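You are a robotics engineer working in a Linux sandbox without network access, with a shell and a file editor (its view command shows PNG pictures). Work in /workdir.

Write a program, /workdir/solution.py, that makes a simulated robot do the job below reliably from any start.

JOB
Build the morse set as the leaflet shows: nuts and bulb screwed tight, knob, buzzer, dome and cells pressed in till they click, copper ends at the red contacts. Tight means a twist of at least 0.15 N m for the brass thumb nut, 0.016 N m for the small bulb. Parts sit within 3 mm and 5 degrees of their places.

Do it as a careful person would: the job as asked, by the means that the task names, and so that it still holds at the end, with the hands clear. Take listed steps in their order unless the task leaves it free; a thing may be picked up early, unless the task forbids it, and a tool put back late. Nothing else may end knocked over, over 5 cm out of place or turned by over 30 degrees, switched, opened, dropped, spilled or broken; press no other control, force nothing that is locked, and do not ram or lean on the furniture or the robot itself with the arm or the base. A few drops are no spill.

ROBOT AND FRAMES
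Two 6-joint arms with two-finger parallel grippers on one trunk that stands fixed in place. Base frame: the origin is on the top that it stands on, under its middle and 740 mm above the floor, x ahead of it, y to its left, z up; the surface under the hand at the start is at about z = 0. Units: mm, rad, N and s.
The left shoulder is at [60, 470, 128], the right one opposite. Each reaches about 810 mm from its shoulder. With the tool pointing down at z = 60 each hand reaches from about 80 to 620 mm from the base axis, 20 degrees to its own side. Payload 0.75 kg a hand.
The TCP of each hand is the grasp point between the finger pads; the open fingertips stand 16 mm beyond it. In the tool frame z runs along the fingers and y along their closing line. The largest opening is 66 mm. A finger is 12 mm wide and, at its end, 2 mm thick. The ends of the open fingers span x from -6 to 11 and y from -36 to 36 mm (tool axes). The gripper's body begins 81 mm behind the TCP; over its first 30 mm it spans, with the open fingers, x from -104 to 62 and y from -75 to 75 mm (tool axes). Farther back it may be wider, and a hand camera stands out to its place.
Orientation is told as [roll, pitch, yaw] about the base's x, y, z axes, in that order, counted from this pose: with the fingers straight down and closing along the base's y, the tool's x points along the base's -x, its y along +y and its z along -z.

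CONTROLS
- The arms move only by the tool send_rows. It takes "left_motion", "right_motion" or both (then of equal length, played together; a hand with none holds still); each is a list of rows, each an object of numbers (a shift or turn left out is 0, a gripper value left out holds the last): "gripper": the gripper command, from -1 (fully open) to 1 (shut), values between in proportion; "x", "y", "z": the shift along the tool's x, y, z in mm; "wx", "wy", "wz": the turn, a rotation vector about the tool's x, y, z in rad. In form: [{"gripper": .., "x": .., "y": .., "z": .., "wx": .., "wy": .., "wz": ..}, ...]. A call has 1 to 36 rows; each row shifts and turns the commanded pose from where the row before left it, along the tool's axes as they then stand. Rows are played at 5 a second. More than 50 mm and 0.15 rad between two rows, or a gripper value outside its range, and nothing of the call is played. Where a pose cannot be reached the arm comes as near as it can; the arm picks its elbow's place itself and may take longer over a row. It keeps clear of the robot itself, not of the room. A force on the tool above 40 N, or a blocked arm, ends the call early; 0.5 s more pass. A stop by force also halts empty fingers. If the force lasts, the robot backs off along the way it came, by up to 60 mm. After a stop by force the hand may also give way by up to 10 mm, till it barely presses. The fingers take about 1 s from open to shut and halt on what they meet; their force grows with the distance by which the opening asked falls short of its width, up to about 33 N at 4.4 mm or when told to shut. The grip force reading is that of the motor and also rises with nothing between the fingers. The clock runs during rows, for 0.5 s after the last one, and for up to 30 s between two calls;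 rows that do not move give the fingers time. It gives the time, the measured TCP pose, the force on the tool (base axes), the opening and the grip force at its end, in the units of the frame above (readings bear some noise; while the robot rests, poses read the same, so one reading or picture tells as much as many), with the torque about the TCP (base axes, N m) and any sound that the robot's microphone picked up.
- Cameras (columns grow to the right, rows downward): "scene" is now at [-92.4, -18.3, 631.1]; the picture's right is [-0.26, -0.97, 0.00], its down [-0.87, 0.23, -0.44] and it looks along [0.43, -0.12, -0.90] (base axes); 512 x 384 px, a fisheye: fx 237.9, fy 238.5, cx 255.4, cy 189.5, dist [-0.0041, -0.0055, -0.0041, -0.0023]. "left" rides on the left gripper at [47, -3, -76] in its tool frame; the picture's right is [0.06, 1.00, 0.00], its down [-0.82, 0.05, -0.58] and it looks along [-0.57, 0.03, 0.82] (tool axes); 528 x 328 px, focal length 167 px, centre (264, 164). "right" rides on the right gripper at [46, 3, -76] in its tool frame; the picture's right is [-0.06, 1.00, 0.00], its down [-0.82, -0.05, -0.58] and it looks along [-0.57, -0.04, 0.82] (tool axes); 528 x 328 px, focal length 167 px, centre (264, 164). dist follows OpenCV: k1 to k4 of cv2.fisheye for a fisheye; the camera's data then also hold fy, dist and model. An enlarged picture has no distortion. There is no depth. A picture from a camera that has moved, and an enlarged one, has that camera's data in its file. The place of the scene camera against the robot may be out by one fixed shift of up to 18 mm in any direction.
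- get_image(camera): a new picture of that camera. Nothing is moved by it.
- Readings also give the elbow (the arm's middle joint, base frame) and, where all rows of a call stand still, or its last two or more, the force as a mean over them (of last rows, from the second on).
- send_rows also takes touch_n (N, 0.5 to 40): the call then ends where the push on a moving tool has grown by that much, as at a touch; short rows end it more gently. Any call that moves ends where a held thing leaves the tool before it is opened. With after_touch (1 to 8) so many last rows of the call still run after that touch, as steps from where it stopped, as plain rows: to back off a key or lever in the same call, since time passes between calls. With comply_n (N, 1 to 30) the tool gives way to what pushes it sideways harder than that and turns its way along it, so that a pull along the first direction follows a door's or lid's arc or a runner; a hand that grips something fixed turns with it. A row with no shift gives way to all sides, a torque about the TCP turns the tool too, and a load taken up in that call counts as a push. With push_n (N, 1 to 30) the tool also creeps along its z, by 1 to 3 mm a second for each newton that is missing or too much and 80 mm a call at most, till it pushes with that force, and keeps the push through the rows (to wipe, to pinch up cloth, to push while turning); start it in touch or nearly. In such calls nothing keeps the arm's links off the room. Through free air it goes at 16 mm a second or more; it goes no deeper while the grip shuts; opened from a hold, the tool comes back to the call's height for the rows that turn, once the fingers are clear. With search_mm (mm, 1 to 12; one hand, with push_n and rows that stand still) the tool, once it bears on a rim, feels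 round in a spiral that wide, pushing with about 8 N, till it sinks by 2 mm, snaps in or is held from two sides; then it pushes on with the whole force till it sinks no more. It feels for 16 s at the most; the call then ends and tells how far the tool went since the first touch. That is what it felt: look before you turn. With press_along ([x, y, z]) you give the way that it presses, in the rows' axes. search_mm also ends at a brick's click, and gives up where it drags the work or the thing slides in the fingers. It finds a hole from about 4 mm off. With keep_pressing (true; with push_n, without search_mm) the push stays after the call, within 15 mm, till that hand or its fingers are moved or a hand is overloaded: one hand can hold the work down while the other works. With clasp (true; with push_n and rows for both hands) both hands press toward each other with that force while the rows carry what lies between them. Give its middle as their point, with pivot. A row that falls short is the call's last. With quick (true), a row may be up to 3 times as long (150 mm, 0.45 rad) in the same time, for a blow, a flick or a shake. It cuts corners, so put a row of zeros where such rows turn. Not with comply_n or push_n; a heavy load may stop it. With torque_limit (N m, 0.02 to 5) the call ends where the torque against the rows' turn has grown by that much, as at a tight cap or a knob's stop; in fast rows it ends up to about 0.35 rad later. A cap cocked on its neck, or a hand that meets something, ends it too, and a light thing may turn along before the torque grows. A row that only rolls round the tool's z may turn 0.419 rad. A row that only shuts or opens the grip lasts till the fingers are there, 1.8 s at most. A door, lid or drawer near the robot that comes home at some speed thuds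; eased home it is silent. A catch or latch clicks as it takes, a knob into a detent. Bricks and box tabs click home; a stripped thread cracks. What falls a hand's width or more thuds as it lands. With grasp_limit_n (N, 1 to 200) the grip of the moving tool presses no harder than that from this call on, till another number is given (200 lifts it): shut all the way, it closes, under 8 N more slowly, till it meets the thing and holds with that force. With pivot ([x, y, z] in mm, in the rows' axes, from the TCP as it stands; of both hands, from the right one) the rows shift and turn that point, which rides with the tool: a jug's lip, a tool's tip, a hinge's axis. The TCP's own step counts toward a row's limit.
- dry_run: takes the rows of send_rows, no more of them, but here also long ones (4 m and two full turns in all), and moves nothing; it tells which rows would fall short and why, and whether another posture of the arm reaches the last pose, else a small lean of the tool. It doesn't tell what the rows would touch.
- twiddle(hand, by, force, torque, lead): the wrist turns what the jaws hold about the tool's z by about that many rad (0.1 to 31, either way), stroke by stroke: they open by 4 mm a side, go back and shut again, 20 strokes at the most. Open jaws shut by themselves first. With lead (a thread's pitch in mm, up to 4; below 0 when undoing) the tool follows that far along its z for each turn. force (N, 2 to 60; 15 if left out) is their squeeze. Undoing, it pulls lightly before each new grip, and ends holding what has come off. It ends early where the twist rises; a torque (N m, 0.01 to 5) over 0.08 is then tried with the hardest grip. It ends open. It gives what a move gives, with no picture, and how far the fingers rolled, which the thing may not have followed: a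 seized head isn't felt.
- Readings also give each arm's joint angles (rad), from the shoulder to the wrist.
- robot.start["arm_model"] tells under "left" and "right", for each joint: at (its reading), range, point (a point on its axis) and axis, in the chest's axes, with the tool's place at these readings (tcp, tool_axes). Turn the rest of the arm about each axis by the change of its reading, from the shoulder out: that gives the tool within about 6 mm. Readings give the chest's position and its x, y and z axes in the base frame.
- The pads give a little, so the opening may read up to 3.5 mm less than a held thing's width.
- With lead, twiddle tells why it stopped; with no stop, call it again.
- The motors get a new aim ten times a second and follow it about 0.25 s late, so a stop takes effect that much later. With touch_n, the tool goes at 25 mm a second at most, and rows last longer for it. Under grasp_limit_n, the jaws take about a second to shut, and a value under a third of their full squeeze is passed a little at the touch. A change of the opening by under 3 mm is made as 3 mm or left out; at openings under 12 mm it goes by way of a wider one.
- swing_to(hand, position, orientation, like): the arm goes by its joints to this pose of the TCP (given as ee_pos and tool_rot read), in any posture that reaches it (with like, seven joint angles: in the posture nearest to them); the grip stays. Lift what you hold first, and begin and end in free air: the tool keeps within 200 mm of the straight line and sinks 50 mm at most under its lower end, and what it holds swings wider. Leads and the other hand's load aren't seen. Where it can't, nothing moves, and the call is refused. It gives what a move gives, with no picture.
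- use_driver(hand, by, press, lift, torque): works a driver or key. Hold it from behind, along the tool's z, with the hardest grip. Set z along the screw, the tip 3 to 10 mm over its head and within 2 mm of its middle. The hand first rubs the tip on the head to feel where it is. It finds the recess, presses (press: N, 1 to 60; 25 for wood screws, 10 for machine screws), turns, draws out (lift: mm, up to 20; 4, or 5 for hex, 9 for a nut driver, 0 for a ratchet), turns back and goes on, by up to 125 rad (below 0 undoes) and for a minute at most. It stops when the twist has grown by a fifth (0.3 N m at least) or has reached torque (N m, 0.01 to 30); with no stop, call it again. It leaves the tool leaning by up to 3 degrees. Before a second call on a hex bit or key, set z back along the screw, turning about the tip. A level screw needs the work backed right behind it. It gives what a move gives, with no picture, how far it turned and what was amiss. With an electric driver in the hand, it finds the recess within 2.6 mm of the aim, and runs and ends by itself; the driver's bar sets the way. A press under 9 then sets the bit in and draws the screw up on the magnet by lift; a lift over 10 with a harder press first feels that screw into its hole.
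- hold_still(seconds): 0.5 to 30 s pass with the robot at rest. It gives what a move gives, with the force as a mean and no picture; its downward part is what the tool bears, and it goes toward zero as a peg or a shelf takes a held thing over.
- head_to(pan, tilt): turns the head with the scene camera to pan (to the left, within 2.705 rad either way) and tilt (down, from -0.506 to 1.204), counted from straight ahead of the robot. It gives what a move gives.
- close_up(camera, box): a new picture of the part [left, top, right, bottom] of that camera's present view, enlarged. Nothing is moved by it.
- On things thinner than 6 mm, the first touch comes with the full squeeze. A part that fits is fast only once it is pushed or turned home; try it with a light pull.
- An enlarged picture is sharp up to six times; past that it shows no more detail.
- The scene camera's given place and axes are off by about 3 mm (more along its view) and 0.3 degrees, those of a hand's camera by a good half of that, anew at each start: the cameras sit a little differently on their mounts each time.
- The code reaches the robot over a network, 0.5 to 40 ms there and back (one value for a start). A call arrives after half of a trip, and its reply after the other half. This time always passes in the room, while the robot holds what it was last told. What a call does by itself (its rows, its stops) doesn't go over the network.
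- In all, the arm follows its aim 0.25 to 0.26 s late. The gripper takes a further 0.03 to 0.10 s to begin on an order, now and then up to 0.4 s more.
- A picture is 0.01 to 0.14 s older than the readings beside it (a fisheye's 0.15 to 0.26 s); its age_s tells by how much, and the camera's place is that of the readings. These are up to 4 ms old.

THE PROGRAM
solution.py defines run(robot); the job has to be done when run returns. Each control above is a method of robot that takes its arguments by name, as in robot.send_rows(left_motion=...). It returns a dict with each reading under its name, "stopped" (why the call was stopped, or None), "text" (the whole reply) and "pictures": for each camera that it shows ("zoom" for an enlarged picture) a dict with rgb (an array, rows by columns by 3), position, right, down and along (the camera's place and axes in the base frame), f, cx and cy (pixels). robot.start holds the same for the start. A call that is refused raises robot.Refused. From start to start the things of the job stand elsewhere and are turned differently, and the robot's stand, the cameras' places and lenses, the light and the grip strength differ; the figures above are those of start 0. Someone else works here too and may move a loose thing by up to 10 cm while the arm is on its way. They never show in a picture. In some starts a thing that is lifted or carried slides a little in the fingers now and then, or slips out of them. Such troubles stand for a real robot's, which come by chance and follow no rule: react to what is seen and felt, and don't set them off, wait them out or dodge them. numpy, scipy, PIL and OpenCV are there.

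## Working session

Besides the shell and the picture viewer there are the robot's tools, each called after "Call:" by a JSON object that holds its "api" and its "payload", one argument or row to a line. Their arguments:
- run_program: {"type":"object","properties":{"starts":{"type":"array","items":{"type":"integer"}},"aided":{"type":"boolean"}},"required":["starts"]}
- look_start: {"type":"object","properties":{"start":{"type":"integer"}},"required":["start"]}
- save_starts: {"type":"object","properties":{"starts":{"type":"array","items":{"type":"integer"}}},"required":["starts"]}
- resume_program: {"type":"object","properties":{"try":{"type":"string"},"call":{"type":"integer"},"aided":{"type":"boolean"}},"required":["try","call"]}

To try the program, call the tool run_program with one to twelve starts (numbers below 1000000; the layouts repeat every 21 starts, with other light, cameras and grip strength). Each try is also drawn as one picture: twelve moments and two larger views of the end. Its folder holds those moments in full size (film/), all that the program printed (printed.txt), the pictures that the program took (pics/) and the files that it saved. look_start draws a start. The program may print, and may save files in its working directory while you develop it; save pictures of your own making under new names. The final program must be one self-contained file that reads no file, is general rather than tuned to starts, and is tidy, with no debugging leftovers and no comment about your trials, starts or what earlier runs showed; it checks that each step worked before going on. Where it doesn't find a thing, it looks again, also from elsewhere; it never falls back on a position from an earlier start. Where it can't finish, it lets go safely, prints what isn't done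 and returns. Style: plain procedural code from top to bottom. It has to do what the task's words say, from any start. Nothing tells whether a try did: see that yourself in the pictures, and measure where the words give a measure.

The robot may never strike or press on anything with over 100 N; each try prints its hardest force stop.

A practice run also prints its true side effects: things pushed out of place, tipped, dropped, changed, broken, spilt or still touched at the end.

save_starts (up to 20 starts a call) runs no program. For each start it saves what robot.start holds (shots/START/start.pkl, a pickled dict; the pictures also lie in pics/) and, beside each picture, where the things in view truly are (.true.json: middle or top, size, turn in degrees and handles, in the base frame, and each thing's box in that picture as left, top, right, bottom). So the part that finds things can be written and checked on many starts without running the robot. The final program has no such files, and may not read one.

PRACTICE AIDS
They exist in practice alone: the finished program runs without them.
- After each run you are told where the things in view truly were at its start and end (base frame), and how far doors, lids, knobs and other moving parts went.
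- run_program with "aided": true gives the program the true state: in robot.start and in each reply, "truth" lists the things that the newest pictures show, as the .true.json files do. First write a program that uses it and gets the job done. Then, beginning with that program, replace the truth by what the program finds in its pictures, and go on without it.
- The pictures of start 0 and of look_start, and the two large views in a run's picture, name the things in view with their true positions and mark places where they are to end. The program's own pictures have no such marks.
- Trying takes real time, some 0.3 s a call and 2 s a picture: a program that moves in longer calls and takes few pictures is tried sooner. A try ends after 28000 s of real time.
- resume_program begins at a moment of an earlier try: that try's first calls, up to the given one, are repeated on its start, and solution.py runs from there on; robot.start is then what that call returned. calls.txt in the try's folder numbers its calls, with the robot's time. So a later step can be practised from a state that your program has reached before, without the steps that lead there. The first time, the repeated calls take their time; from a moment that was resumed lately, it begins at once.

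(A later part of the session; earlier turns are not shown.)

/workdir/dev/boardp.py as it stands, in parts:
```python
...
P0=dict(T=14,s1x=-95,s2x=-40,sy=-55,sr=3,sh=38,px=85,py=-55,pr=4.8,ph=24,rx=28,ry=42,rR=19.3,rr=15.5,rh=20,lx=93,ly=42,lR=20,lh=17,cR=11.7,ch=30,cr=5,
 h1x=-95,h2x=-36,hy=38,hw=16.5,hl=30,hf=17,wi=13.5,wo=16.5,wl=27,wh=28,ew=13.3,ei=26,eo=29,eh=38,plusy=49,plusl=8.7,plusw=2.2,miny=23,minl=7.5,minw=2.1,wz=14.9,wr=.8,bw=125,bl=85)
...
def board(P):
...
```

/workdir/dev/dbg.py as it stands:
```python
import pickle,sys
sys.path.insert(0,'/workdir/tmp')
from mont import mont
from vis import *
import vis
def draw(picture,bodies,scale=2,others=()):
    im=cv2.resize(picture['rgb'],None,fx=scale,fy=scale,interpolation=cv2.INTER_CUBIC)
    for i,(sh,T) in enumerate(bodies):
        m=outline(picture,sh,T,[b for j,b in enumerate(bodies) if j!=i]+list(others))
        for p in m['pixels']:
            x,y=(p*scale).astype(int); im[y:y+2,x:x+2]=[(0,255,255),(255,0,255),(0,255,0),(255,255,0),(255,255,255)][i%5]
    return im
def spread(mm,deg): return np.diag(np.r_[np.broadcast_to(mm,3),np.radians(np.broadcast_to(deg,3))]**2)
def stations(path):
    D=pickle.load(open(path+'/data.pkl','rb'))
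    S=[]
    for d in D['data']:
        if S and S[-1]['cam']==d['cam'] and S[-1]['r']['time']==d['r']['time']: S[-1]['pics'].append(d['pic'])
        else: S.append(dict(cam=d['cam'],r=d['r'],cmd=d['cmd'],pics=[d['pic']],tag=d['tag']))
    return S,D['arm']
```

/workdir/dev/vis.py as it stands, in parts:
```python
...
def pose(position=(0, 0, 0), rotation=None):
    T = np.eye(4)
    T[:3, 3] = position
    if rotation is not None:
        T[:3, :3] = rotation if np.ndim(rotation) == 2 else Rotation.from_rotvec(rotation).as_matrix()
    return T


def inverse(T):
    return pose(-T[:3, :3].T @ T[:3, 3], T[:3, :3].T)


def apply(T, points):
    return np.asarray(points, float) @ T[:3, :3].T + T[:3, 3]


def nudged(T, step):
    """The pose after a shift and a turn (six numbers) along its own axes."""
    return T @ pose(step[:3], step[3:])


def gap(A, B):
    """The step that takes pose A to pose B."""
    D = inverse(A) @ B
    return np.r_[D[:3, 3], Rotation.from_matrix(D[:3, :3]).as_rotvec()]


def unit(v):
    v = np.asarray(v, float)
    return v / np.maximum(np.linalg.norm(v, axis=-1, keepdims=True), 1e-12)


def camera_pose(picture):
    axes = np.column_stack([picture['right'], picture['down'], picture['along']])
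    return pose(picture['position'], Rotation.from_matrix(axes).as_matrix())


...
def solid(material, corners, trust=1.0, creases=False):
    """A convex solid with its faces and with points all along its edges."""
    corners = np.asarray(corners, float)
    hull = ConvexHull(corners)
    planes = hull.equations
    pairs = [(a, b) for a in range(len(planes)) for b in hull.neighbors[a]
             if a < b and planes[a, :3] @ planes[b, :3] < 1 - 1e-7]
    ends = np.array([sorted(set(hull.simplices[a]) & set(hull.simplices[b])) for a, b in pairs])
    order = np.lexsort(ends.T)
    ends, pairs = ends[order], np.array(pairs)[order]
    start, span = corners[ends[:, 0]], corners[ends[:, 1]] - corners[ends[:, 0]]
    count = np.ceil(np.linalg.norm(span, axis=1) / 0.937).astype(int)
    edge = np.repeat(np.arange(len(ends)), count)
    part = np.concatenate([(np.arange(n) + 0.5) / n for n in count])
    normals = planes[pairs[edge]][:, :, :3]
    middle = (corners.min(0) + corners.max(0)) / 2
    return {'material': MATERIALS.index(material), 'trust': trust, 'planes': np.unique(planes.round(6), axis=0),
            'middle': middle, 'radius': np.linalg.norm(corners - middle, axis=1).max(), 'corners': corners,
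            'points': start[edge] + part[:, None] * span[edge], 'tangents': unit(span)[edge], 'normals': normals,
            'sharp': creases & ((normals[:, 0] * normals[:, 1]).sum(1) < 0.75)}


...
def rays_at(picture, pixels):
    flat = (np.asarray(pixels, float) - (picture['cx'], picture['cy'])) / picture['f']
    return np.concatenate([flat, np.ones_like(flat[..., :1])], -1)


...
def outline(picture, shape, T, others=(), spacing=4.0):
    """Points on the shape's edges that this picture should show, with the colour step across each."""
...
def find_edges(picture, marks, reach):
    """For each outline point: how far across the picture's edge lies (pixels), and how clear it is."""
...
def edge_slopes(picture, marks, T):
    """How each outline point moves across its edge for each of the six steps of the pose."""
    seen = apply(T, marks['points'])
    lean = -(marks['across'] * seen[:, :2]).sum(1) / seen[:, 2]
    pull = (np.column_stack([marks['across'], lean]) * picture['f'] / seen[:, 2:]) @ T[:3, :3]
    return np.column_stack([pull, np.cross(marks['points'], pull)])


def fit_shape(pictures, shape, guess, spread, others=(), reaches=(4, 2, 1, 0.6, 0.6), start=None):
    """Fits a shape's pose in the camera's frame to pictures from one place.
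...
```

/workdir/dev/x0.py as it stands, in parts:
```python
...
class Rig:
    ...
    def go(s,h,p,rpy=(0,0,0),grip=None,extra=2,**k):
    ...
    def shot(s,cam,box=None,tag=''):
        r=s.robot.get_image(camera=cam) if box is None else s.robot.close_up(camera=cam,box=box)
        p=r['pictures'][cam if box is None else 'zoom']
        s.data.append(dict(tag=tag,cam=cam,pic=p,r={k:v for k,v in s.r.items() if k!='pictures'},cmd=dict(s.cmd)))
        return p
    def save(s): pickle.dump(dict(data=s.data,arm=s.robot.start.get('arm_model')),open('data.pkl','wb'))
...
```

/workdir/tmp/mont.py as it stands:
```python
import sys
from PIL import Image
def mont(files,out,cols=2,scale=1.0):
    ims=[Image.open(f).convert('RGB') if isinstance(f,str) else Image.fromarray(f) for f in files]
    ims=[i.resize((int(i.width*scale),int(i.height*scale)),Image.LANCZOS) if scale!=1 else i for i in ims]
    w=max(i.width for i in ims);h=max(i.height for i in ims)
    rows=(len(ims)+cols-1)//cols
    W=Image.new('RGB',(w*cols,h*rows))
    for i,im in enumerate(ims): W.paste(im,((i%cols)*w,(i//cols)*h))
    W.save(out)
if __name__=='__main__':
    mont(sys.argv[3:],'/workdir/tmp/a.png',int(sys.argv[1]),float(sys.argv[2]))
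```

View /workdir/tmp/a.png

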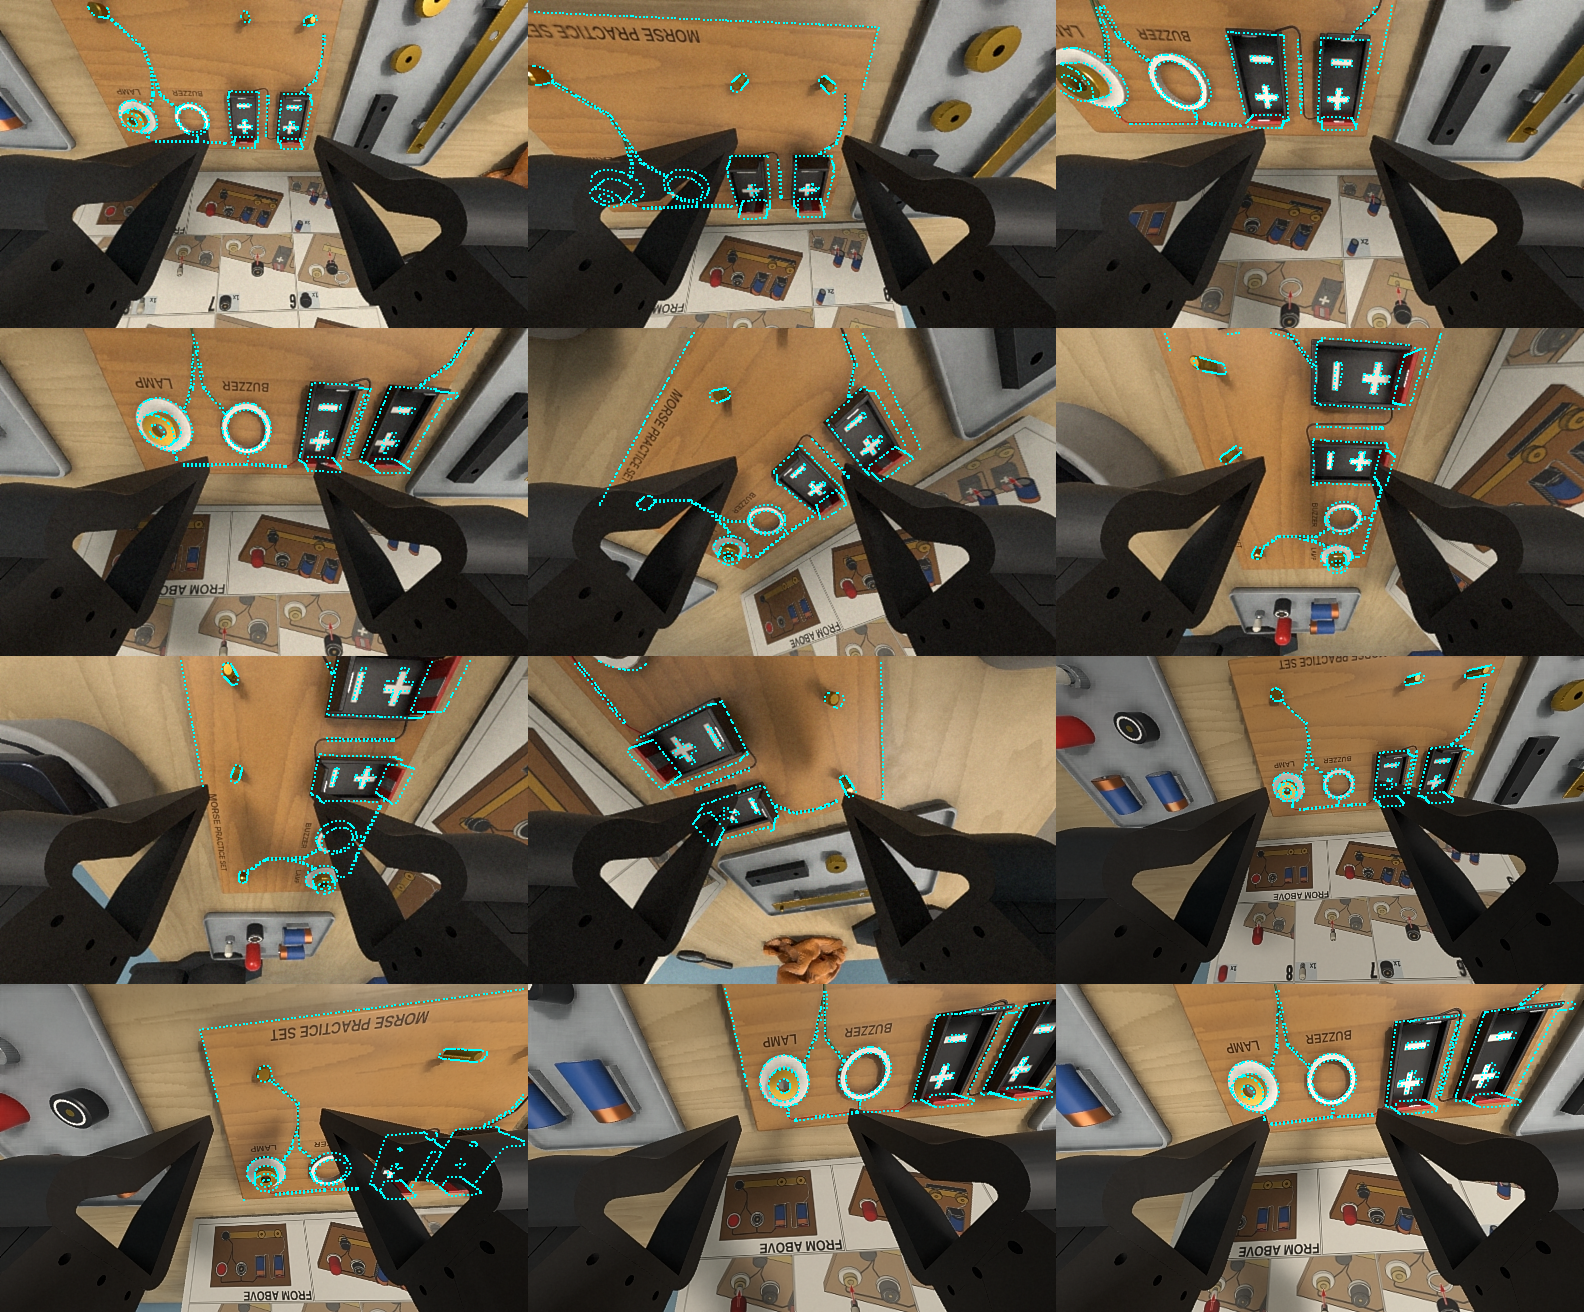

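```bash
cd /workdir/dev; cat > ba.py <<'E'
from dbg import *
def mask_body(poly,f=166.6):
    p={'f':f,'cx':264,'cy':164}
    r=rays_at(p,np.array(poly,float))
    return solid('any',np.r_[r*20,r*20.5],trust=0)
MASK=[([mask_body([(212,122),(0,150),(0,328),(135,328),(216,145)]),mask_body([(312,122),(528,150),(528,328),(390,328),(310,145)])],np.eye(4))]
def bundle(make,P,views,free,reaches,sig=3.0,others=MASK,posesig=None,verbose=True):
    """views: list of dict(pics,T). free: param names"""
    P=dict(P); P00=dict(P)
    for reach in reaches:
        B=make(P); dB=[]
        for k in free:
            Q=dict(P);Q[k]+=1e-4; dB.append(make(Q))
        # derivative of points
        dP=[]
        for si,s in enumerate(B):
            a=np.zeros((len(s['points']),3,len(free)))
            for ki,b in enumerate(dB):
                c=b[si]['corners']-s['corners']
                if np.abs(c).max()>0:
                    if b[si]['points'].shape==s['points'].shape and np.abs(b[si]['points']-s['points']).max()<1e-2: a[:,:,ki]=(b[si]['points']-s['points'])/1e-4
                    else:
                        # interpolate by nearest two corners on edge
                        d=s['corners'][None]-s['points'][:,None]
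                        t=(d*s['tangents'][:,None]).sum(-1); off=np.linalg.norm(d-t[...,None]*s['tangents'][:,None],axis=-1)
                        on=off<1e-6
                        i1=np.where(on&(t>0),t,1e9).argmin(1); i0=np.where(on&(t<0),-t,1e9).argmin(1)
                        r=np.arange(len(t)); w=(-t[r,i0]/(t[r,i1]-t[r,i0]))[:,None]
                        a[:,:,ki]=(c[i0]*(1-w)+c[i1]*w)/1e-4
            dP.append(a)
        n=len(free);N=n+6*len(views);rows=[]
        for vi,v in enumerate(views):
            for p in v['pics']:
                m=outline(p,B,v['T'],v.get('others',others))
                if not len(m['points']): continue
                sc=p['f']/m['depth']; px=max(1.5,reach*np.median(sc))
                sh,cl=find_edges(p,m,px); J6=edge_slopes(p,m,v['T'])
                J=np.zeros((len(sh),N)); J[:,n+6*vi:n+6*vi+6]=J6
                D=np.array([dP[a][b] for a,b in zip(m['solid'],m['index'])])
                J[:,:n]=np.einsum('ni,nik->nk',J6[:,:3],D)
                rows.append((J,sh,cl*m['trust'],np.hypot(.45,.05*sc),np.full(len(sh),px)))
        J,sh,w0,nz,wd=map(np.concatenate,zip(*rows))
        pr=np.r_[np.full(n,1/sig**2),np.tile(1/np.array(posesig or [50,50,50,.3,.3,.3])**2,len(views))]
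        off=np.zeros(N); off[:n]=[P[k]-P00[k] for k in free]
        x=np.zeros(N)
        for so in (1,.7,.5,.35,.25,.2):
            w=w0/(1+((sh-J@x)/np.maximum(nz,so*wd))**2)**2/nz**2
            H=J.T@(w[:,None]*J)+np.diag(pr); x=np.linalg.solve(H,J.T@(w*sh)-pr*off)
        for k,d in zip(free,x): P[k]+=d
        for vi,v in enumerate(views): v['T']=nudged(v['T'],x[n+6*vi:n+6*vi+6])
        if verbose: print(reach,'inl',np.mean(np.abs(sh-J@x)<2*nz).round(3),'med',np.median(np.abs(sh-J@x)).round(3),flush=True)
    sd=np.sqrt(np.diag(np.linalg.inv(H)))[:n]
    print(' '.join(f'{k}={P[k]:.2f}'+(f'({s:.1f})' if s>.15 else '') for k,s in zip(free,sd)))
    return P
E
cat > t2.py <<'E'
from ba import *
from boardp import *
S,arm=stations('/workdir/runs/006_start1')
poses=pickle.load(open('/workdir/tmp/poses.pkl','rb'))
views=[dict(pics=S[i]['pics'],T=T) for i,T in poses.items()]
P=dict(P0); P['wb0x']=-64;P['wb1x']=-62.5
free=[k for k in P if k not in('T','bw','bl')]
P=bundle(board,P,views,free,(3,3,2,2,2,1.5,1,1,.7,.5,.5))
pickle.dump((P,{i:v['T'] for i,v in zip(poses,views)}),open('/workdir/tmp/ba.pkl','wb'))
B=board(P)
mont([draw(views[i]['pics'][j],[(B,views[i]['T'])],1.5,MASK) for i,j in ((1,1),(2,2),(5,1),(10,1),(4,1),(14,1))],'/workdir/tmp/a.png',2)
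E
sed -i 's/cv2.resize(picture\[.rgb.\],None,fx=scale,fy=scale/cv2.resize(picture["rgb"],None,fx=scale,fy=scale/' dbg.py; time python3 t2.py
```

```text
3 inl 0.834 med 0.269
3 inl 0.884 med 0.244
2 inl 0.9 med 0.235
2 inl 0.913 med 0.233
2 inl 0.911 med 0.234
1.5 inl 0.913 med 0.228
1 inl 0.916 med 0.224
1 inl 0.918 med 0.222
0.7 inl 0.921 med 0.218
0.5 inl 0.918 med 0.214
0.5 inl 0.917 med 0.215
s1x=-95.74 s2x=-40.32 sy=-55.14 sr=2.89 sh=33.66 px=85.60 py=-55.20 pr=4.90 ph=23.52 rx=28.19 ry=40.57 rR=19.03 rr=15.43 rh=20.09 lx=92.57 ly=40.54 lR=20.01 lh=17.81 cR=11.62 ch=26.34 cr=5.12 h1x=-92.66 h2x=-34.26 hy=35.54 hw=16.41 hl=28.98 hf=17.24 wi=13.74 wo=16.48 wl=28.81 wh=24.47 ew=12.70 ei=26.05 eo=29.03 eh=34.83 plusy=49.07 plusl=8.63 plusw=2.11 miny=22.67 minl=7.42 minw=1.88 wz=14.72 wr=0.72 wa0x=-98.81 wa0y=6.31 wa1x=-113.78 wa1y=-7.75 wa2x=-116.83 wa2y=-29.99 wa3x=-112.81 wa3y=-46.98 wb0x=-64.34 wb0y=63.82 wb1x=-62.65 wb1y=8.52 wc0x=-9.93 wc0y=74.76 wc1x=25.56 wc1y=72.92 wd0x=28.25 wd0y=72.79 wd1x=90.68 wd1y=74.75 we0x=43.85 we0y=29.84 we1x=58.38 we1y=12.38 we2x=60.42 we2y=-29.96 we3x=82.13 we3y=-51.73 wf0x=75.98 wf0y=29.52 wf1x=66.48 wf1y=12.46 wf2x=61.08 wf2y=-7.22 wg0x=28.21 wg0y=60.67 wg1x=28.09 wg1y=70.42 wh0x=92.62 wh0y=61.15 wh1x=92.50 wh1y=71.98
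real	0m41.551s
user	0m45.070s
sys	0m1.291s
```

View /workdir/tmp/a.png

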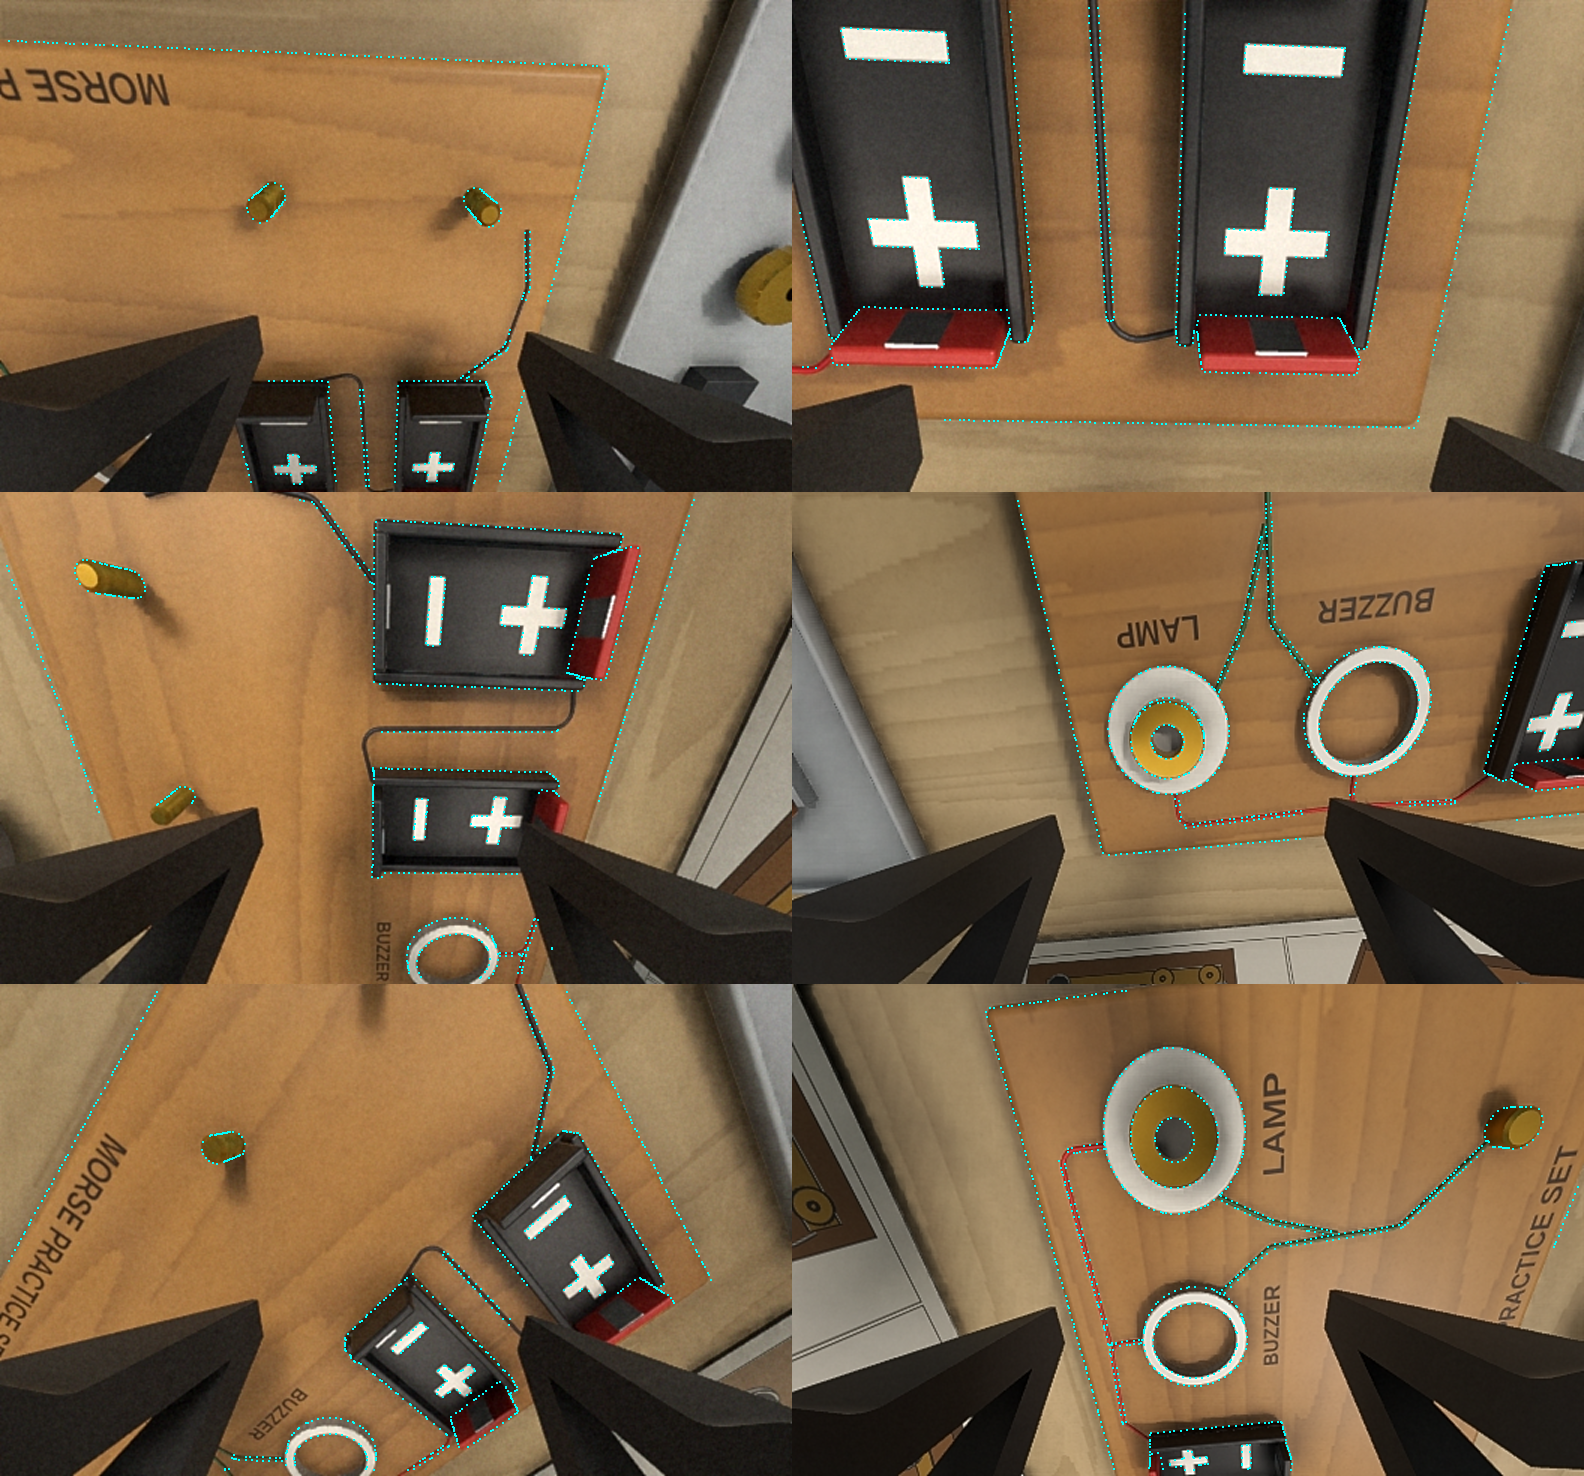

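```bash
cd /workdir/dev; cat > t3.py <<'E'
from ba import *
from boardp import *
S,arm=stations('/workdir/runs/006_start1')
P,poses=pickle.load(open('/workdir/tmp/ba.pkl','rb'))
Z=('sh','ph','rh','lh','ch','hf','wh','eh','wz')
for k in P:
    if k in Z: P[k]=18+(P[k]-14)/1.007
    elif k not in('T','bw','bl'): P[k]/=1.007
P.update(T=18,s1x=-95,px=85,sy=-55,py=-55,bw=124.7,bl=84.7)
B=board(P)
views=[]
for i,T in poses.items():
    T=T.copy();T[:3,3]/=1.007;T=T@pose((0,0,-4))
    T,sh,_=fit_shape(S[i]['pics'],B,T,spread(20,8),MASK,reaches=(5,4,3,2,1,1))
    views.append(dict(pics=S[i]['pics'],T=T)); print(i,round(sh,2),end='; ')
free=[k for k in P if k not in('T','s1x','px','sy','py')]
P=bundle(board,P,views,free,(2,1.5,1,1,.7,.5,.5))
pickle.dump((P,{i:v['T'] for i,v in zip(poses,views)}),open('/workdir/tmp/ba2.pkl','wb'))
TB=pose((183,-18,0),(0,0,-np.pi/2))
B=board(P)
for i,v in zip(poses,views):
    s=S[i];h=s['cam'];C=camera_pose(s['pics'][0]);tool=pose(s['r'][h+'_ee_pos'],Rotation.from_euler('xyz',s['r'][h+'_tool_rot']).as_matrix()@np.diag([-1.,1,-1]))
    T,sh,info=fit_shape(s['pics'],B,v['T'],spread(20,8),MASK,reaches=(1,.6))
    true=TB@inverse(v['T'])@inverse(C)@tool
    print(i,h,round(sh,2),(true[:3,3]-tool[:3,3]).round(1),np.degrees(Rotation.from_matrix(true[:3,:3]@tool[:3,:3].T).as_rotvec()).round(2),s['r'][h+'_joint angles'],np.degrees(np.sqrt(np.diag(np.linalg.inv(info)))[3:]).round(2))
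E
time python3 t3.py
```

```text
1 0.93; 2 0.95; 3 0.95; 4 0.94; 5 0.9; 6 0.92; 7 0.91; 8 0.95; 14 0.95; 15 0.91; 16 0.93; 17 0.96; 18 0.92; 19 0.97; 20 0.94; 21 0.91; 22 0.96; 2 inl 0.912 med 0.222
1.5 inl 0.914 med 0.218
1 inl 0.918 med 0.214
1 inl 0.92 med 0.213
0.7 inl 0.922 med 0.209
0.5 inl 0.922 med 0.206
0.5 inl 0.921 med 0.207
s2x=-40.03 sr=2.86 sh=37.63 pr=4.86 ph=27.61 rx=27.99 ry=40.02 rR=18.89 rr=15.32 rh=24.05 lx=91.91 ly=40.00 lR=19.86 lh=21.81 cR=11.54 ch=30.28 cr=5.08 h1x=-92.01 h2x=-34.02 hy=35.00 hw=16.29 hl=28.76 hf=21.25 wi=13.65 wo=16.38 wl=28.66 wh=28.39 ew=12.60 ei=25.89 eo=28.82 eh=38.77 plusy=48.45 plusl=8.57 plusw=2.09 miny=22.22 minl=7.37 minw=1.87 wz=18.78 wr=0.71 bw=124.18 bl=84.12 wa0x=-98.08 wa0y=5.99 wa1x=-112.98 wa1y=-7.97 wa2x=-116.00 wa2y=-30.03 wa3x=-111.98 wa3y=-46.92 wb0x=-63.90 wb0y=62.87 wb1x=-62.15 wb1y=6.68 wc0x=-9.84 wc0y=73.95 wc1x=25.20(0.2) wc1y=72.12 wd0x=28.03 wd0y=71.99 wd1x=90.02 wd1y=73.95 we0x=43.54 we0y=29.36 we1x=57.97 we1y=12.04 we2x=60.00 we2y=-29.99 we3x=81.54 we3y=-51.57 wf0x=75.42 wf0y=29.03 wf1x=66.02 wf1y=12.15 wf2x=59.98 wf2y=-9.82 wg0x=28.04 wg0y=59.63 wg1x=27.87 wg1y=69.72 wh0x=91.94 wh0y=60.45 wh1x=91.84 wh1y=71.27
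1 left 0.93 [-1.3  1.2 -0.4] [ 1.27 -1.69 -1.37] [1.281, 0.36, 0.0, 1.36, -0.01, 1.435, 1.281] [0.1  0.06 0.03]
2 left 0.93 [-0.6  1.9 -0.3] [ 1.21 -1.61 -1.75] [1.351, 0.353, 0.0, 1.628, -0.01, 1.189, 1.354] [0.09 0.06 0.04]
3 left 0.96 [-1.2  1.6  0.3] [ 1.33 -1.47 -1.65] [1.161, 0.394, 0.0, 1.497, -0.01, 1.262, 1.168] [0.1  0.05 0.02]
4 left 0.96 [-2.1  1.4 -0.3] [ 1.28 -1.52 -1.32] [1.244, 0.7, 0.0, 0.983, -0.012, 1.473, 1.244] [0.08 0.04 0.02]
5 left 0.94 [ 0.5  4.1 -0.3] [ 1.42 -1.66 -1.6 ] [1.311, 0.459, 0.0, 1.435, -0.016, 1.279, 0.52] [0.09 0.07 0.03]
6 left 0.95 [ 3.7  4.7 -0.2] [ 1.32 -1.69 -1.65] [1.293, 0.457, 0.0, 1.443, -0.017, 1.255, -0.267] [0.09 0.07 0.02]
7 left 0.93 [ 3.3  4.7 -0.4] [ 1.18 -1.97 -1.64] [1.398, 0.457, 0.0, 1.447, -0.017, 1.253, -0.168] [0.08 0.08 0.03]
8 left 0.98 [ 0.7 -2.1 -0.6] [ 0.9  -1.72 -1.8 ] [1.332, 0.33, 0.0, 1.663, -0.017, 1.175, 2.534] [0.11 0.1  0.04]
14 right 0.95 [-4.1 -0.7 -1.3] [ 0.67  1.35 -1.72] [1.262, 0.257, 0.0, 1.51, -0.007, 1.384, 1.262] [0.11 0.06 0.02]
15 right 0.85 [-3.6 -1.1 -1. ] [ 0.45  1.55 -2.25] [1.323, 0.199, 0.0, 1.85, -0.009, 1.115, 1.325] [0.14 0.08 0.04]
16 right 0.94 [-3.  -1.1 -0.5] [ 0.86  1.46 -2.11] [1.119, 0.257, 0.0, 1.712, -0.01, 1.182, 1.122] [0.11 0.04 0.02]
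17 right 0.97 [-2.6 -1.5 -0.8] [ 0.81  1.55 -2.01] [1.164, 0.396, 0.0, 1.503, -0.01, 1.253, 1.166] [0.08 0.04 0.02]
18 right 0.93 [-1.8 -1.2 -0.9] [ 0.64  1.65 -1.59] [1.25, 0.703, 0.0, 0.99, -0.01, 1.461, 1.246] [0.11 0.05 0.02]
19 right 0.97 [-0.3 -1.3 -1.1] [ 0.61  1.57 -1.86] [1.23, 0.497, 0.0, 1.36, -0.014, 1.314, -0.337] [0.08 0.07 0.03]
20 right 0.95 [-0.8 -1.3 -0.9] [ 0.67  1.37 -2.02] [1.185, 0.351, 0.0, 1.593, -0.014, 1.223, -0.379] [0.07 0.07 0.02]
21 right 0.92 [-1.5 -1.1 -1. ] [ 0.26  1.08 -2.14] [1.344, 0.248, 0.0, 1.745, -0.012, 1.173, -0.222] [0.1  0.09 0.03]
22 right 0.98 [-3.3  0.8 -0.6] [ 0.77  1.64 -2.18] [1.166, 0.246, 0.0, 1.744, -0.012, 1.171, 2.361] [0.07 0.1  0.02]
real	0m32.012s
user	0m33.774s
sys	0m0.988s
```

```bash
cd /workdir/dev; cat > kin.py <<'E'
from vis import *

DOWN = np.diag([-1.0, 1.0, -1.0])
JOINTS = [0, 1, 3, 4, 5, 6]


def tool_pose(reading, hand):
    turn = Rotation.from_euler('xyz', reading[hand + '_tool_rot']).as_matrix()
    return pose(reading[hand + '_ee_pos'], turn @ DOWN)


def arm_chain(start, hand):
    model = start['arm_model'][hand]
    chest = pose(start['chest position'], np.transpose(start['chest axes']))
    return {'at': np.take(model['at'], JOINTS), 'range': np.take(model['range'], JOINTS, 0),
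            'points': apply(chest, np.take(model['point'], JOINTS, 0)),
            'axes': unit(np.take(model['axis'], JOINTS, 0) @ chest[:3, :3].T),
            'tool': chest @ pose(model['tcp'], Rotation.from_matrix(np.transpose(model['tool_axes'])).as_matrix())}


def forward(chain, joints):
    """The tool's pose at these joint angles, and its step (in its own axes) for each radian of each joint."""
    T, axes, points = np.eye(4), [], []
    turns = Rotation.from_rotvec(chain['axes'] * (joints - chain['at'])[:, None]).as_matrix()
    for axis, point, turn in zip(chain['axes'], chain['points'], turns):
        axes.append(T[:3, :3] @ axis)
        points.append(apply(T, point))
        T = T @ pose(point - turn @ point, turn)
    T = T @ chain['tool']
    return T, np.column_stack([np.cross(axes, T[:3, 3] - np.array(points)) @ T[:3, :3], axes @ T[:3, :3]]).T


def solve_joints(chain, target, joints):
    for _ in range(30):
        T, J = forward(chain, joints)
        step = np.linalg.solve(J, gap(T, target))
        joints = joints + step / max(1, np.abs(step).max() / 0.4)
        if np.abs(step).max() < 1e-6:
            break
    return joints
E
cat > t4.py <<'E'
from dbg import *
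from kin import *
from scipy.optimize import least_squares
np.set_printoptions(suppress=True,linewidth=200)
S,arm=stations('/workdir/runs/006_start1')
P,poses=pickle.load(open('/workdir/tmp/ba2.pkl','rb'))
st=pickle.load(open('/workdir/shots/1/start.pkl','rb'))
for h in ('left','right'):
    ch=arm_chain(st,h); idx=[i for i in poses if S[i]['cam']==h]
    M=np.mean([gap(np.eye(4),inverse(tool_pose(S[i]['r'],h))@camera_pose(S[i]['pics'][0])) for i in idx],0); M=nudged(np.eye(4),M)
    print(M.round(4))
    Q=[]
    for i in idx:
        qr=np.take(S[i]['r'][h+'_joint angles'],JOINTS)
        q=solve_joints(ch,camera_pose(S[i]['pics'][0])@inverse(M),qr); Q.append(q)
        qc=solve_joints(ch,pose(*S[i]['cmd'][h]),qr)
        print(i,((q-qr)*1000).round(1),((q-qc)*1000).round(1))
    def model(x,q,kind):
        if kind=='joint': return nudged(forward(ch,q+x[:6])[0]@M,x[6:12])
        if kind=='rot':
            T=forward(ch,q)[0]; return nudged(pose(T[:3,3]+x[:3]*100,Rotation.from_rotvec(x[3:6]).as_matrix()@T[:3,:3])@M,x[6:12])
    for kind in('joint','rot'):
        def res(x,pr=True):
            TB=pose((183+x[12],-18+x[13],x[15]),(0,0,-np.pi/2+x[14]))
            r=[gap(model(x,q,kind),TB@inverse(poses[i]))*[1,1,1,100,100,100] for i,q in zip(idx,Q)]
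            return np.r_[np.ravel(r)/.2,x/np.r_[[.05]*6,[2]*3,[.004]*3,.4,.4,.006,.3]] if pr else np.array(r)
        f=least_squares(res,np.zeros(16))
        print(kind,np.degrees(f.x[:6]).round(2),f.x[6:9].round(2),np.degrees(f.x[9:12]).round(2),f.x[12:].round(3),'rms',res(f.x,False).std(0).round(2))
E
python3 t4.py
```

```text
[[  0.0597  -0.817   -0.5736  46.5963]
 [  0.9982   0.0492   0.0337  -2.9158]
 [  0.0007  -0.5746   0.8185 -75.6378]
 [  0.       0.       0.       1.    ]]
1 [-0.6 -0.  -1.   1.1  1.1 -0.1] [-2.9 -0.1 20.9 -9.5 -7.7 -1.7]
2 [ 0.2  0.9 -0.5  0.1  0.7  0.1] [ -8.3  29.4  -7.5 -10.6   7.3  -4.3]
3 [-0.6  1.3 -0.9 -0.5  0.7 -0. ] [ -5.3  -3.9  14.2 -11.2   1.8   3.1]
4 [ 0.4  2.1 -1.8  1.3  0.4  0.2] [ -4.5   0.1  15.6 -11.3  -1.1  -3.9]
5 [-1.1  1.2 -1.9  0.1  0.4  0.4] [ -0.3  32.1  -2.3 -16.2   0.4  11. ]
6 [ 0.5  1.  -1.6  0.5 -0.5  1.2] [  3.7  10.9   2.1 -16.1  -1.6  15. ]
7 [ 0.1  0.6 -1.   0.2  0.6 -0. ] [ -0.7  15.3  -1.3 -16.5   0.6   3.8]
8 [ 0.   0.6 -0.3  1.8  1.  -1. ] [  0.7  29.4  -8.1 -15.5   6.9   2.6]
joint [ 0.56  0.33 -0.2  -2.08  0.53 -0.19] [ 0.88 -2.13 -3.05] [0.16 0.04 0.02] [-0.205  0.65   0.005 -0.02 ] rms [0.28 0.27 0.29 0.1  0.15 0.1 ]
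rot [ 1.16  0.41  0.1   1.11 -1.72 -1.09] [ 0.94 -3.03 -1.77] [0.16 0.12 0.06] [-0.013 -0.005  0.009 -0.001] rms [0.37 0.25 0.29 0.14 0.27 0.2 ]
[[ -0.0603  -0.8173  -0.5731  46.6794]
 [  0.9982  -0.0492  -0.0349   2.7423]
 [  0.0004  -0.5742   0.8187 -76.6362]
 [  0.       0.       0.       1.    ]]
14 [ 0.3 -1.1  1.7 -0.4  0.4 -0.7] [-1.3 -4.4 24.  -8.2 -9.4 -1.4]
15 [-0.7 -1.2  0.6  0.2  0.9 -0.2] [-9.7 19.6 -1.1 -9.6  4.3 -6.1]
16 [-0.8 -0.2  1.2  0.3 -0.7 -0. ] [  0.5   0.5  11.1 -10.5  -2.1   5.2]
17 [ 1.   0.2 -0.4  0.6 -0.5 -0.3] [ -0.7  -2.1  19.4 -10.2  -7.8   1. ]
18 [-1.  -0.4  3.   0.5 -2.2 -0.2] [  0.1   1.9  25.3 -10.3 -14.6  -2.2]
19 [ 1.  -0.2  0.6  2.3  0.4 -0.3] [  1.9  29.8 -10.9 -11.4  10.6   4.4]
20 [-0.4 -1.8  1.7  2.8  0.3 -0.4] [  5.2  27.7  -9.  -10.9   6.2  11.9]
21 [ 1.2 -0.7  1.5  1.4 -0.3  0.4] [  1.4  24.8  -5.1 -10.4   4.6   5.3]
22 [-1.2 -1.2  1.9  0.2  1.1 -0.3] [  2.3  13.7   6.6 -12.4   1.4  -0.7]
joint [-0.55 -0.03  0.12  1.72 -0.26  0.51] [-0.96 -1.11 -0.15] [ 0.09 -0.08 -0.04] [0.255 0.723 0.006 0.02 ] rms [0.35 0.47 0.14 0.19 0.23 0.12]
rot [-0.71  0.09 -0.93  0.71  1.39 -1.33] [-0.91 -0.35 -1.26] [ 0.14 -0.05 -0.04] [ 0.008 -0.001  0.012  0.006] rms [0.43 0.51 0.19 0.22 0.38 0.28]
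```

```bash
cd /workdir
cat > solution.py <<'E'
import sys; sys.path.insert(0,'/workdir/dev')
from x0 import Rig
import pickle
from kin import *
def run(robot):
    g=Rig(robot); h='left'
    ch=arm_chain(robot.start,h)
    g.go('left',(200,250,200)); g.go(h,(140,40,110),(0,0,-1.0))
    qc=solve_joints(ch,pose(*g.cmd[h]),np.take(g.r[h+'_joint angles'],JOINTS))
    rec=[]
    for j in range(6):
        for d,n in ((1,36),(-1,50),(1,36)):
            for k in range(n):
                qc[j]+=d*(0.001 if j else 0.0005)
                T=forward(ch,qc)[0]; s=gap(pose(*g.cmd[h]),T); g.cmd[h]=(T[:3,3],T[:3,:3])
                r=robot.send_rows(left_motion=[dict(zip(('x','y','z','wx','wy','wz'),map(float,s)))])
                rec.append((j,qc.copy(),{k:v for k,v in r.items() if k.startswith(h)}))
    pickle.dump(rec,open('rec.pkl','wb'))
    for h,P in (('left',(200,330,120)),('right',(330,-330,150))):
        g.go(h,(P[0],P[1],200),(0,0,0))
        g.go(h,P,(0,0,0))
        for gr in (-1,-.5,0,.3,.6,1):
            g.go(h,P,grip=gr,extra=6)
            g.shot(h); g.shot(h,[164,90,364,214])
    g.save()
E
```

```text
(no output)
```

Call:
{"api": "run_program", "payload": {
  "starts": [1]
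}}

```text
start 1: the program ran to its end; ended at 556 s after 774 calls; force stops 0; side effects: none; picture: runs/007_start1/film.png
truly, at the start (base frame, mm): morse board middle [183.0, -18.0, 20.0], turned -90.0 degrees; spacer block middle [233.0, 190.0, 10.0], turned 0.0 degrees; brass strip middle [165.0, 265.0, 21.0], turned 0.0 degrees; brass thumb nut middle [153.0, 189.0, 11.0], turned 90.0 degrees; brass thumb nut middle [107.0, 189.0, 11.0], turned 90.0 degrees; round cell middle [218.0, -271.0, 17.0], turned -92.0 degrees; round cell middle [215.0, -341.0, 17.0], turned 88.0 degrees; key knob middle [62.0, 189.0, 15.0], turned 90.0 degrees; buzzer middle [143.0, -263.0, 14.0], turned 88.0 degrees; lamp dome middle [140.0, -343.0, 23.0], turned 88.0 degrees; orange t-shirt middle [289.0, 547.0, 31.0], its own corners (two of the hem, then the upper outer ends) [[321.0, 558.0, 9.0], [295.0, 565.0, 1.0], [231.0, 633.0, 1.0], [316.0, 447.0, 2.0]], the middle of its top edge [245.0, 530.0, 2.0], 21% lying open; buzzer parts tray middle [167.0, -304.0, 7.0], turned -92.0 degrees; magnifying glass middle [630.0, 560.0, 9.0], turned -65.0 degrees; tape measure middle [650.0, -530.0, 33.0], turned -70.0 degrees; key parts tray middle [165.0, 225.0, 10.0], turned -90.0 degrees; morse set leaflet middle [415.0, -15.0, 133.0], turned -89.0 degrees
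truly, at the end (base frame, mm): morse board middle [183.0, -18.0, 20.0], turned -90.0 degrees; spacer block middle [233.0, 190.0, 10.0], turned 0.0 degrees; brass strip middle [165.0, 265.0, 21.0], turned 0.0 degrees; brass thumb nut middle [153.0, 189.0, 11.0], turned 90.0 degrees; brass thumb nut middle [107.0, 189.0, 11.0], turned 90.0 degrees; round cell middle [218.0, -271.0, 17.0], turned -92.0 degrees; round cell middle [215.0, -341.0, 17.0], turned 88.0 degrees; key knob middle [62.0, 189.0, 15.0], turned 90.0 degrees; buzzer middle [143.0, -263.0, 14.0], turned 88.0 degrees; lamp dome middle [140.0, -343.0, 23.0], turned 88.0 degrees; key parts tray middle [165.0, 225.0, 10.0], turned -90.0 degrees; buzzer parts tray middle [167.0, -304.0, 7.0], turned -92.0 degrees; orange t-shirt middle [289.0, 547.0, 31.0], its own corners (two of the hem, then the upper outer ends) [[321.0, 558.0, 9.0], [295.0, 565.0, 1.0], [231.0, 633.0, 1.0], [316.0, 447.0, 2.0]], the middle of its top edge [245.0, 530.0, 2.0], 21% lying open; morse set leaflet middle [415.0, -15.0, 133.0], turned -89.0 degrees; tape measure middle [650.0, -530.0, 33.0], turned -70.0 degrees
```

```bash
cd /workdir/dev; python3 -c "import matplotlib" ; tail -14 ../runs/007_start1/log.txt | cut -c1-150; cat > plot.py <<'E'
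import numpy as np,cv2
def plot(series,title='',w=520,h=330):
    im=np.full((h,w,3),255,np.uint8)
    X=np.concatenate([s[0] for s in series]);Y=np.concatenate([s[1] for s in series])
    x0,x1,y0,y1=X.min(),X.max()+1e-9,Y.min(),Y.max()+1e-9
    for i,(x,y) in enumerate(series):
        p=np.column_stack([40+(np.array(x)-x0)/(x1-x0)*(w-50),h-20-(np.array(y)-y0)/(y1-y0)*(h-40)]).astype(int)
        c=[(200,0,0),(0,0,200),(0,150,0),(200,0,200),(0,150,150),(0,0,0)][i%6]
        cv2.polylines(im,[p],False,c)
        for q in p: cv2.circle(im,tuple(map(int,q)),1,c,-1)
    for t,a in ((f'{y1:.1f}',(0,25)),(f'{y0:.1f}',(0,h-22)),(f'{x0:.1f}',(40,h-5)),(f'{x1:.1f}',(w-50,h-5)),(title,(200,12))): cv2.putText(im,t,a,0,.4,(0,0,0))
    return im
E
cat > t5.py <<'E'
from dbg import *
from kin import *
from plot import plot
np.set_printoptions(suppress=True,linewidth=200)
rec=pickle.load(open('/workdir/runs/007_start1/rec.pkl','rb'))
st=pickle.load(open('/workdir/shots/1/start.pkl','rb'));h='left';ch=arm_chain(st,h)
ims=[];ims2=[]
for j in range(6):
    R=[r for r in rec if r[0]==j]; qc=np.array([r[1] for r in R]);qr=np.array([np.take(r[2][h+'_joint angles'],JOINTS) for r in R])
    qi=np.array([solve_joints(ch,tool_pose(r[2],h),q) for r,q in zip(R,qr)])
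    tau=np.array([forward(ch,q)[1].T@np.r_[tool_pose(r[2],h)[:3,:3].T@r[2][h+'_wrist_force']/1000,tool_pose(r[2],h)[:3,:3].T@r[2][h+'_moment']] for r,q in zip(R,qr)])
    c=qc[0,j]
    ims.append(plot([((qc[:,j]-c)*1e3,(qr[:,j]-c)*1e3),((qc[:,j]-c)*1e3,(qi[:,j]-c)*1e3)],f'j{j}'))
    ims2.append(plot([((qc[:,j]-qi[:,j])*1e3,tau[:,j])],f'tau j{j}'))
    print(j,np.polyfit(qc[:,j]-qi[:,j],tau[:,j],1),'others drift',((qr[-1]-qr[0])*1e3).round(1))
mont(ims+ims2,'/workdir/tmp/a.png',3)
E
python3 t5.py
```

```text
left [200. 330. 120.] [0, 0, 0] 529.3 [198.7, 330.7, 122.5] [0.0, -0.012, 0.004] [0.2, -0.4, 4.2] 66.0 None
left [200. 330. 120.] [0, 0, 0] 531.6 [199.3, 331.0, 121.8] [-0.002, -0.012, 0.004] [0.7, -2.2, 4.1] 50.0 None
left [200. 330. 120.] [0, 0, 0] 533.8 [199.2, 330.9, 121.2] [0.0, -0.01, 0.004] [-0.1, 1.1, 1.1] 33.0 None
left [200. 330. 120.] [0, 0, 0] 535.9 [198.9, 330.6, 120.7] [0.0, -0.014, 0.004] [3.8, -1.8, 2.6] 23.0 None
left [200. 330. 120.] [0, 0, 0] 538.0 [198.9, 331.0, 120.3] [0.0, -0.012, 0.004] [1.4, -1.7, 1.3] 13.0 None
left [200. 330. 120.] [0, 0, 0] 540.1 [198.6, 331.0, 120.2] [0.0, -0.01, 0.005] [1.1, -2.7, 1.2] 0.0 None
right [ 330. -330.  200.] [0, 0, 0] 542.1 [331.6, -330.1, 198.1] [-0.005, 0.009, 0.0] [8.8, 3.9, 3.5] 66.0 None
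right [ 330. -330.  150.] [0, 0, 0] 543.4 [329.7, -330.5, 151.3] [0.002, -0.005, -0.004] [-0.3, -0.3, 3.7] 66.0 None
right [ 330. -330.  150.] [0, 0, 0] 545.3 [329.5, -330.4, 150.9] [0.002, -0.003, -0.004] [-0.6, -1.0, 3.8] 66.0 None
right [ 330. -330.  150.] [0, 0, 0] 547.4 [329.5, -330.3, 150.5] [0.002, -0.005, -0.004] [0.5, 0.1, 3.4] 50.0 None
right [ 330. -330.  150.] [0, 0, 0] 549.8 [329.3, -330.3, 150.2] [0.002, -0.005, -0.005] [1.3, 0.0, 3.3] 33.0 None
right [ 330. -330.  150.] [0, 0, 0] 551.9 [329.1, -330.3, 149.9] [0.0, -0.003, -0.005] [-0.1, 0.1, 3.1] 23.0 None
right [ 330. -330.  150.] [0, 0, 0] 554.0 [328.9, -330.3, 149.6] [0.0, -0.003, -0.004] [0.0, 0.9, 2.9] 13.0 None
right [ 330. -330.  150.] [0, 0, 0] 556.1 [328.9, -330.3, 149.5] [0.0, -0.003, -0.004] [-3.5, -2.8, -0.5] 0.0 None
0 [-10.57134639  -0.01086503] others drift [ 12.  14. -14.  -2.   5.   0.]
1 [-55.45798782  -0.77631554] others drift [ 0.  9.  6. -3. -9. -2.]
2 [-232.17201415   -1.52925219] others drift [ 0.  8. 17.  5.  3.  0.]
3 [-23.44603499   0.38977976] others drift [ 1. -1.  9. 14. -5.  0.]
4 [-114.72221028    0.81142552] others drift [-3. -2.  5.  5. 17. -1.]
5 [-2.56620875 -0.03424204] others drift [ 0.  2. -9.  2.  9. 17.]Traceback (most recent call last):
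  File "<string>", line 1, in <module>
    import matplotlib
ModuleNotFoundError: No module named 'matplotlib'
```

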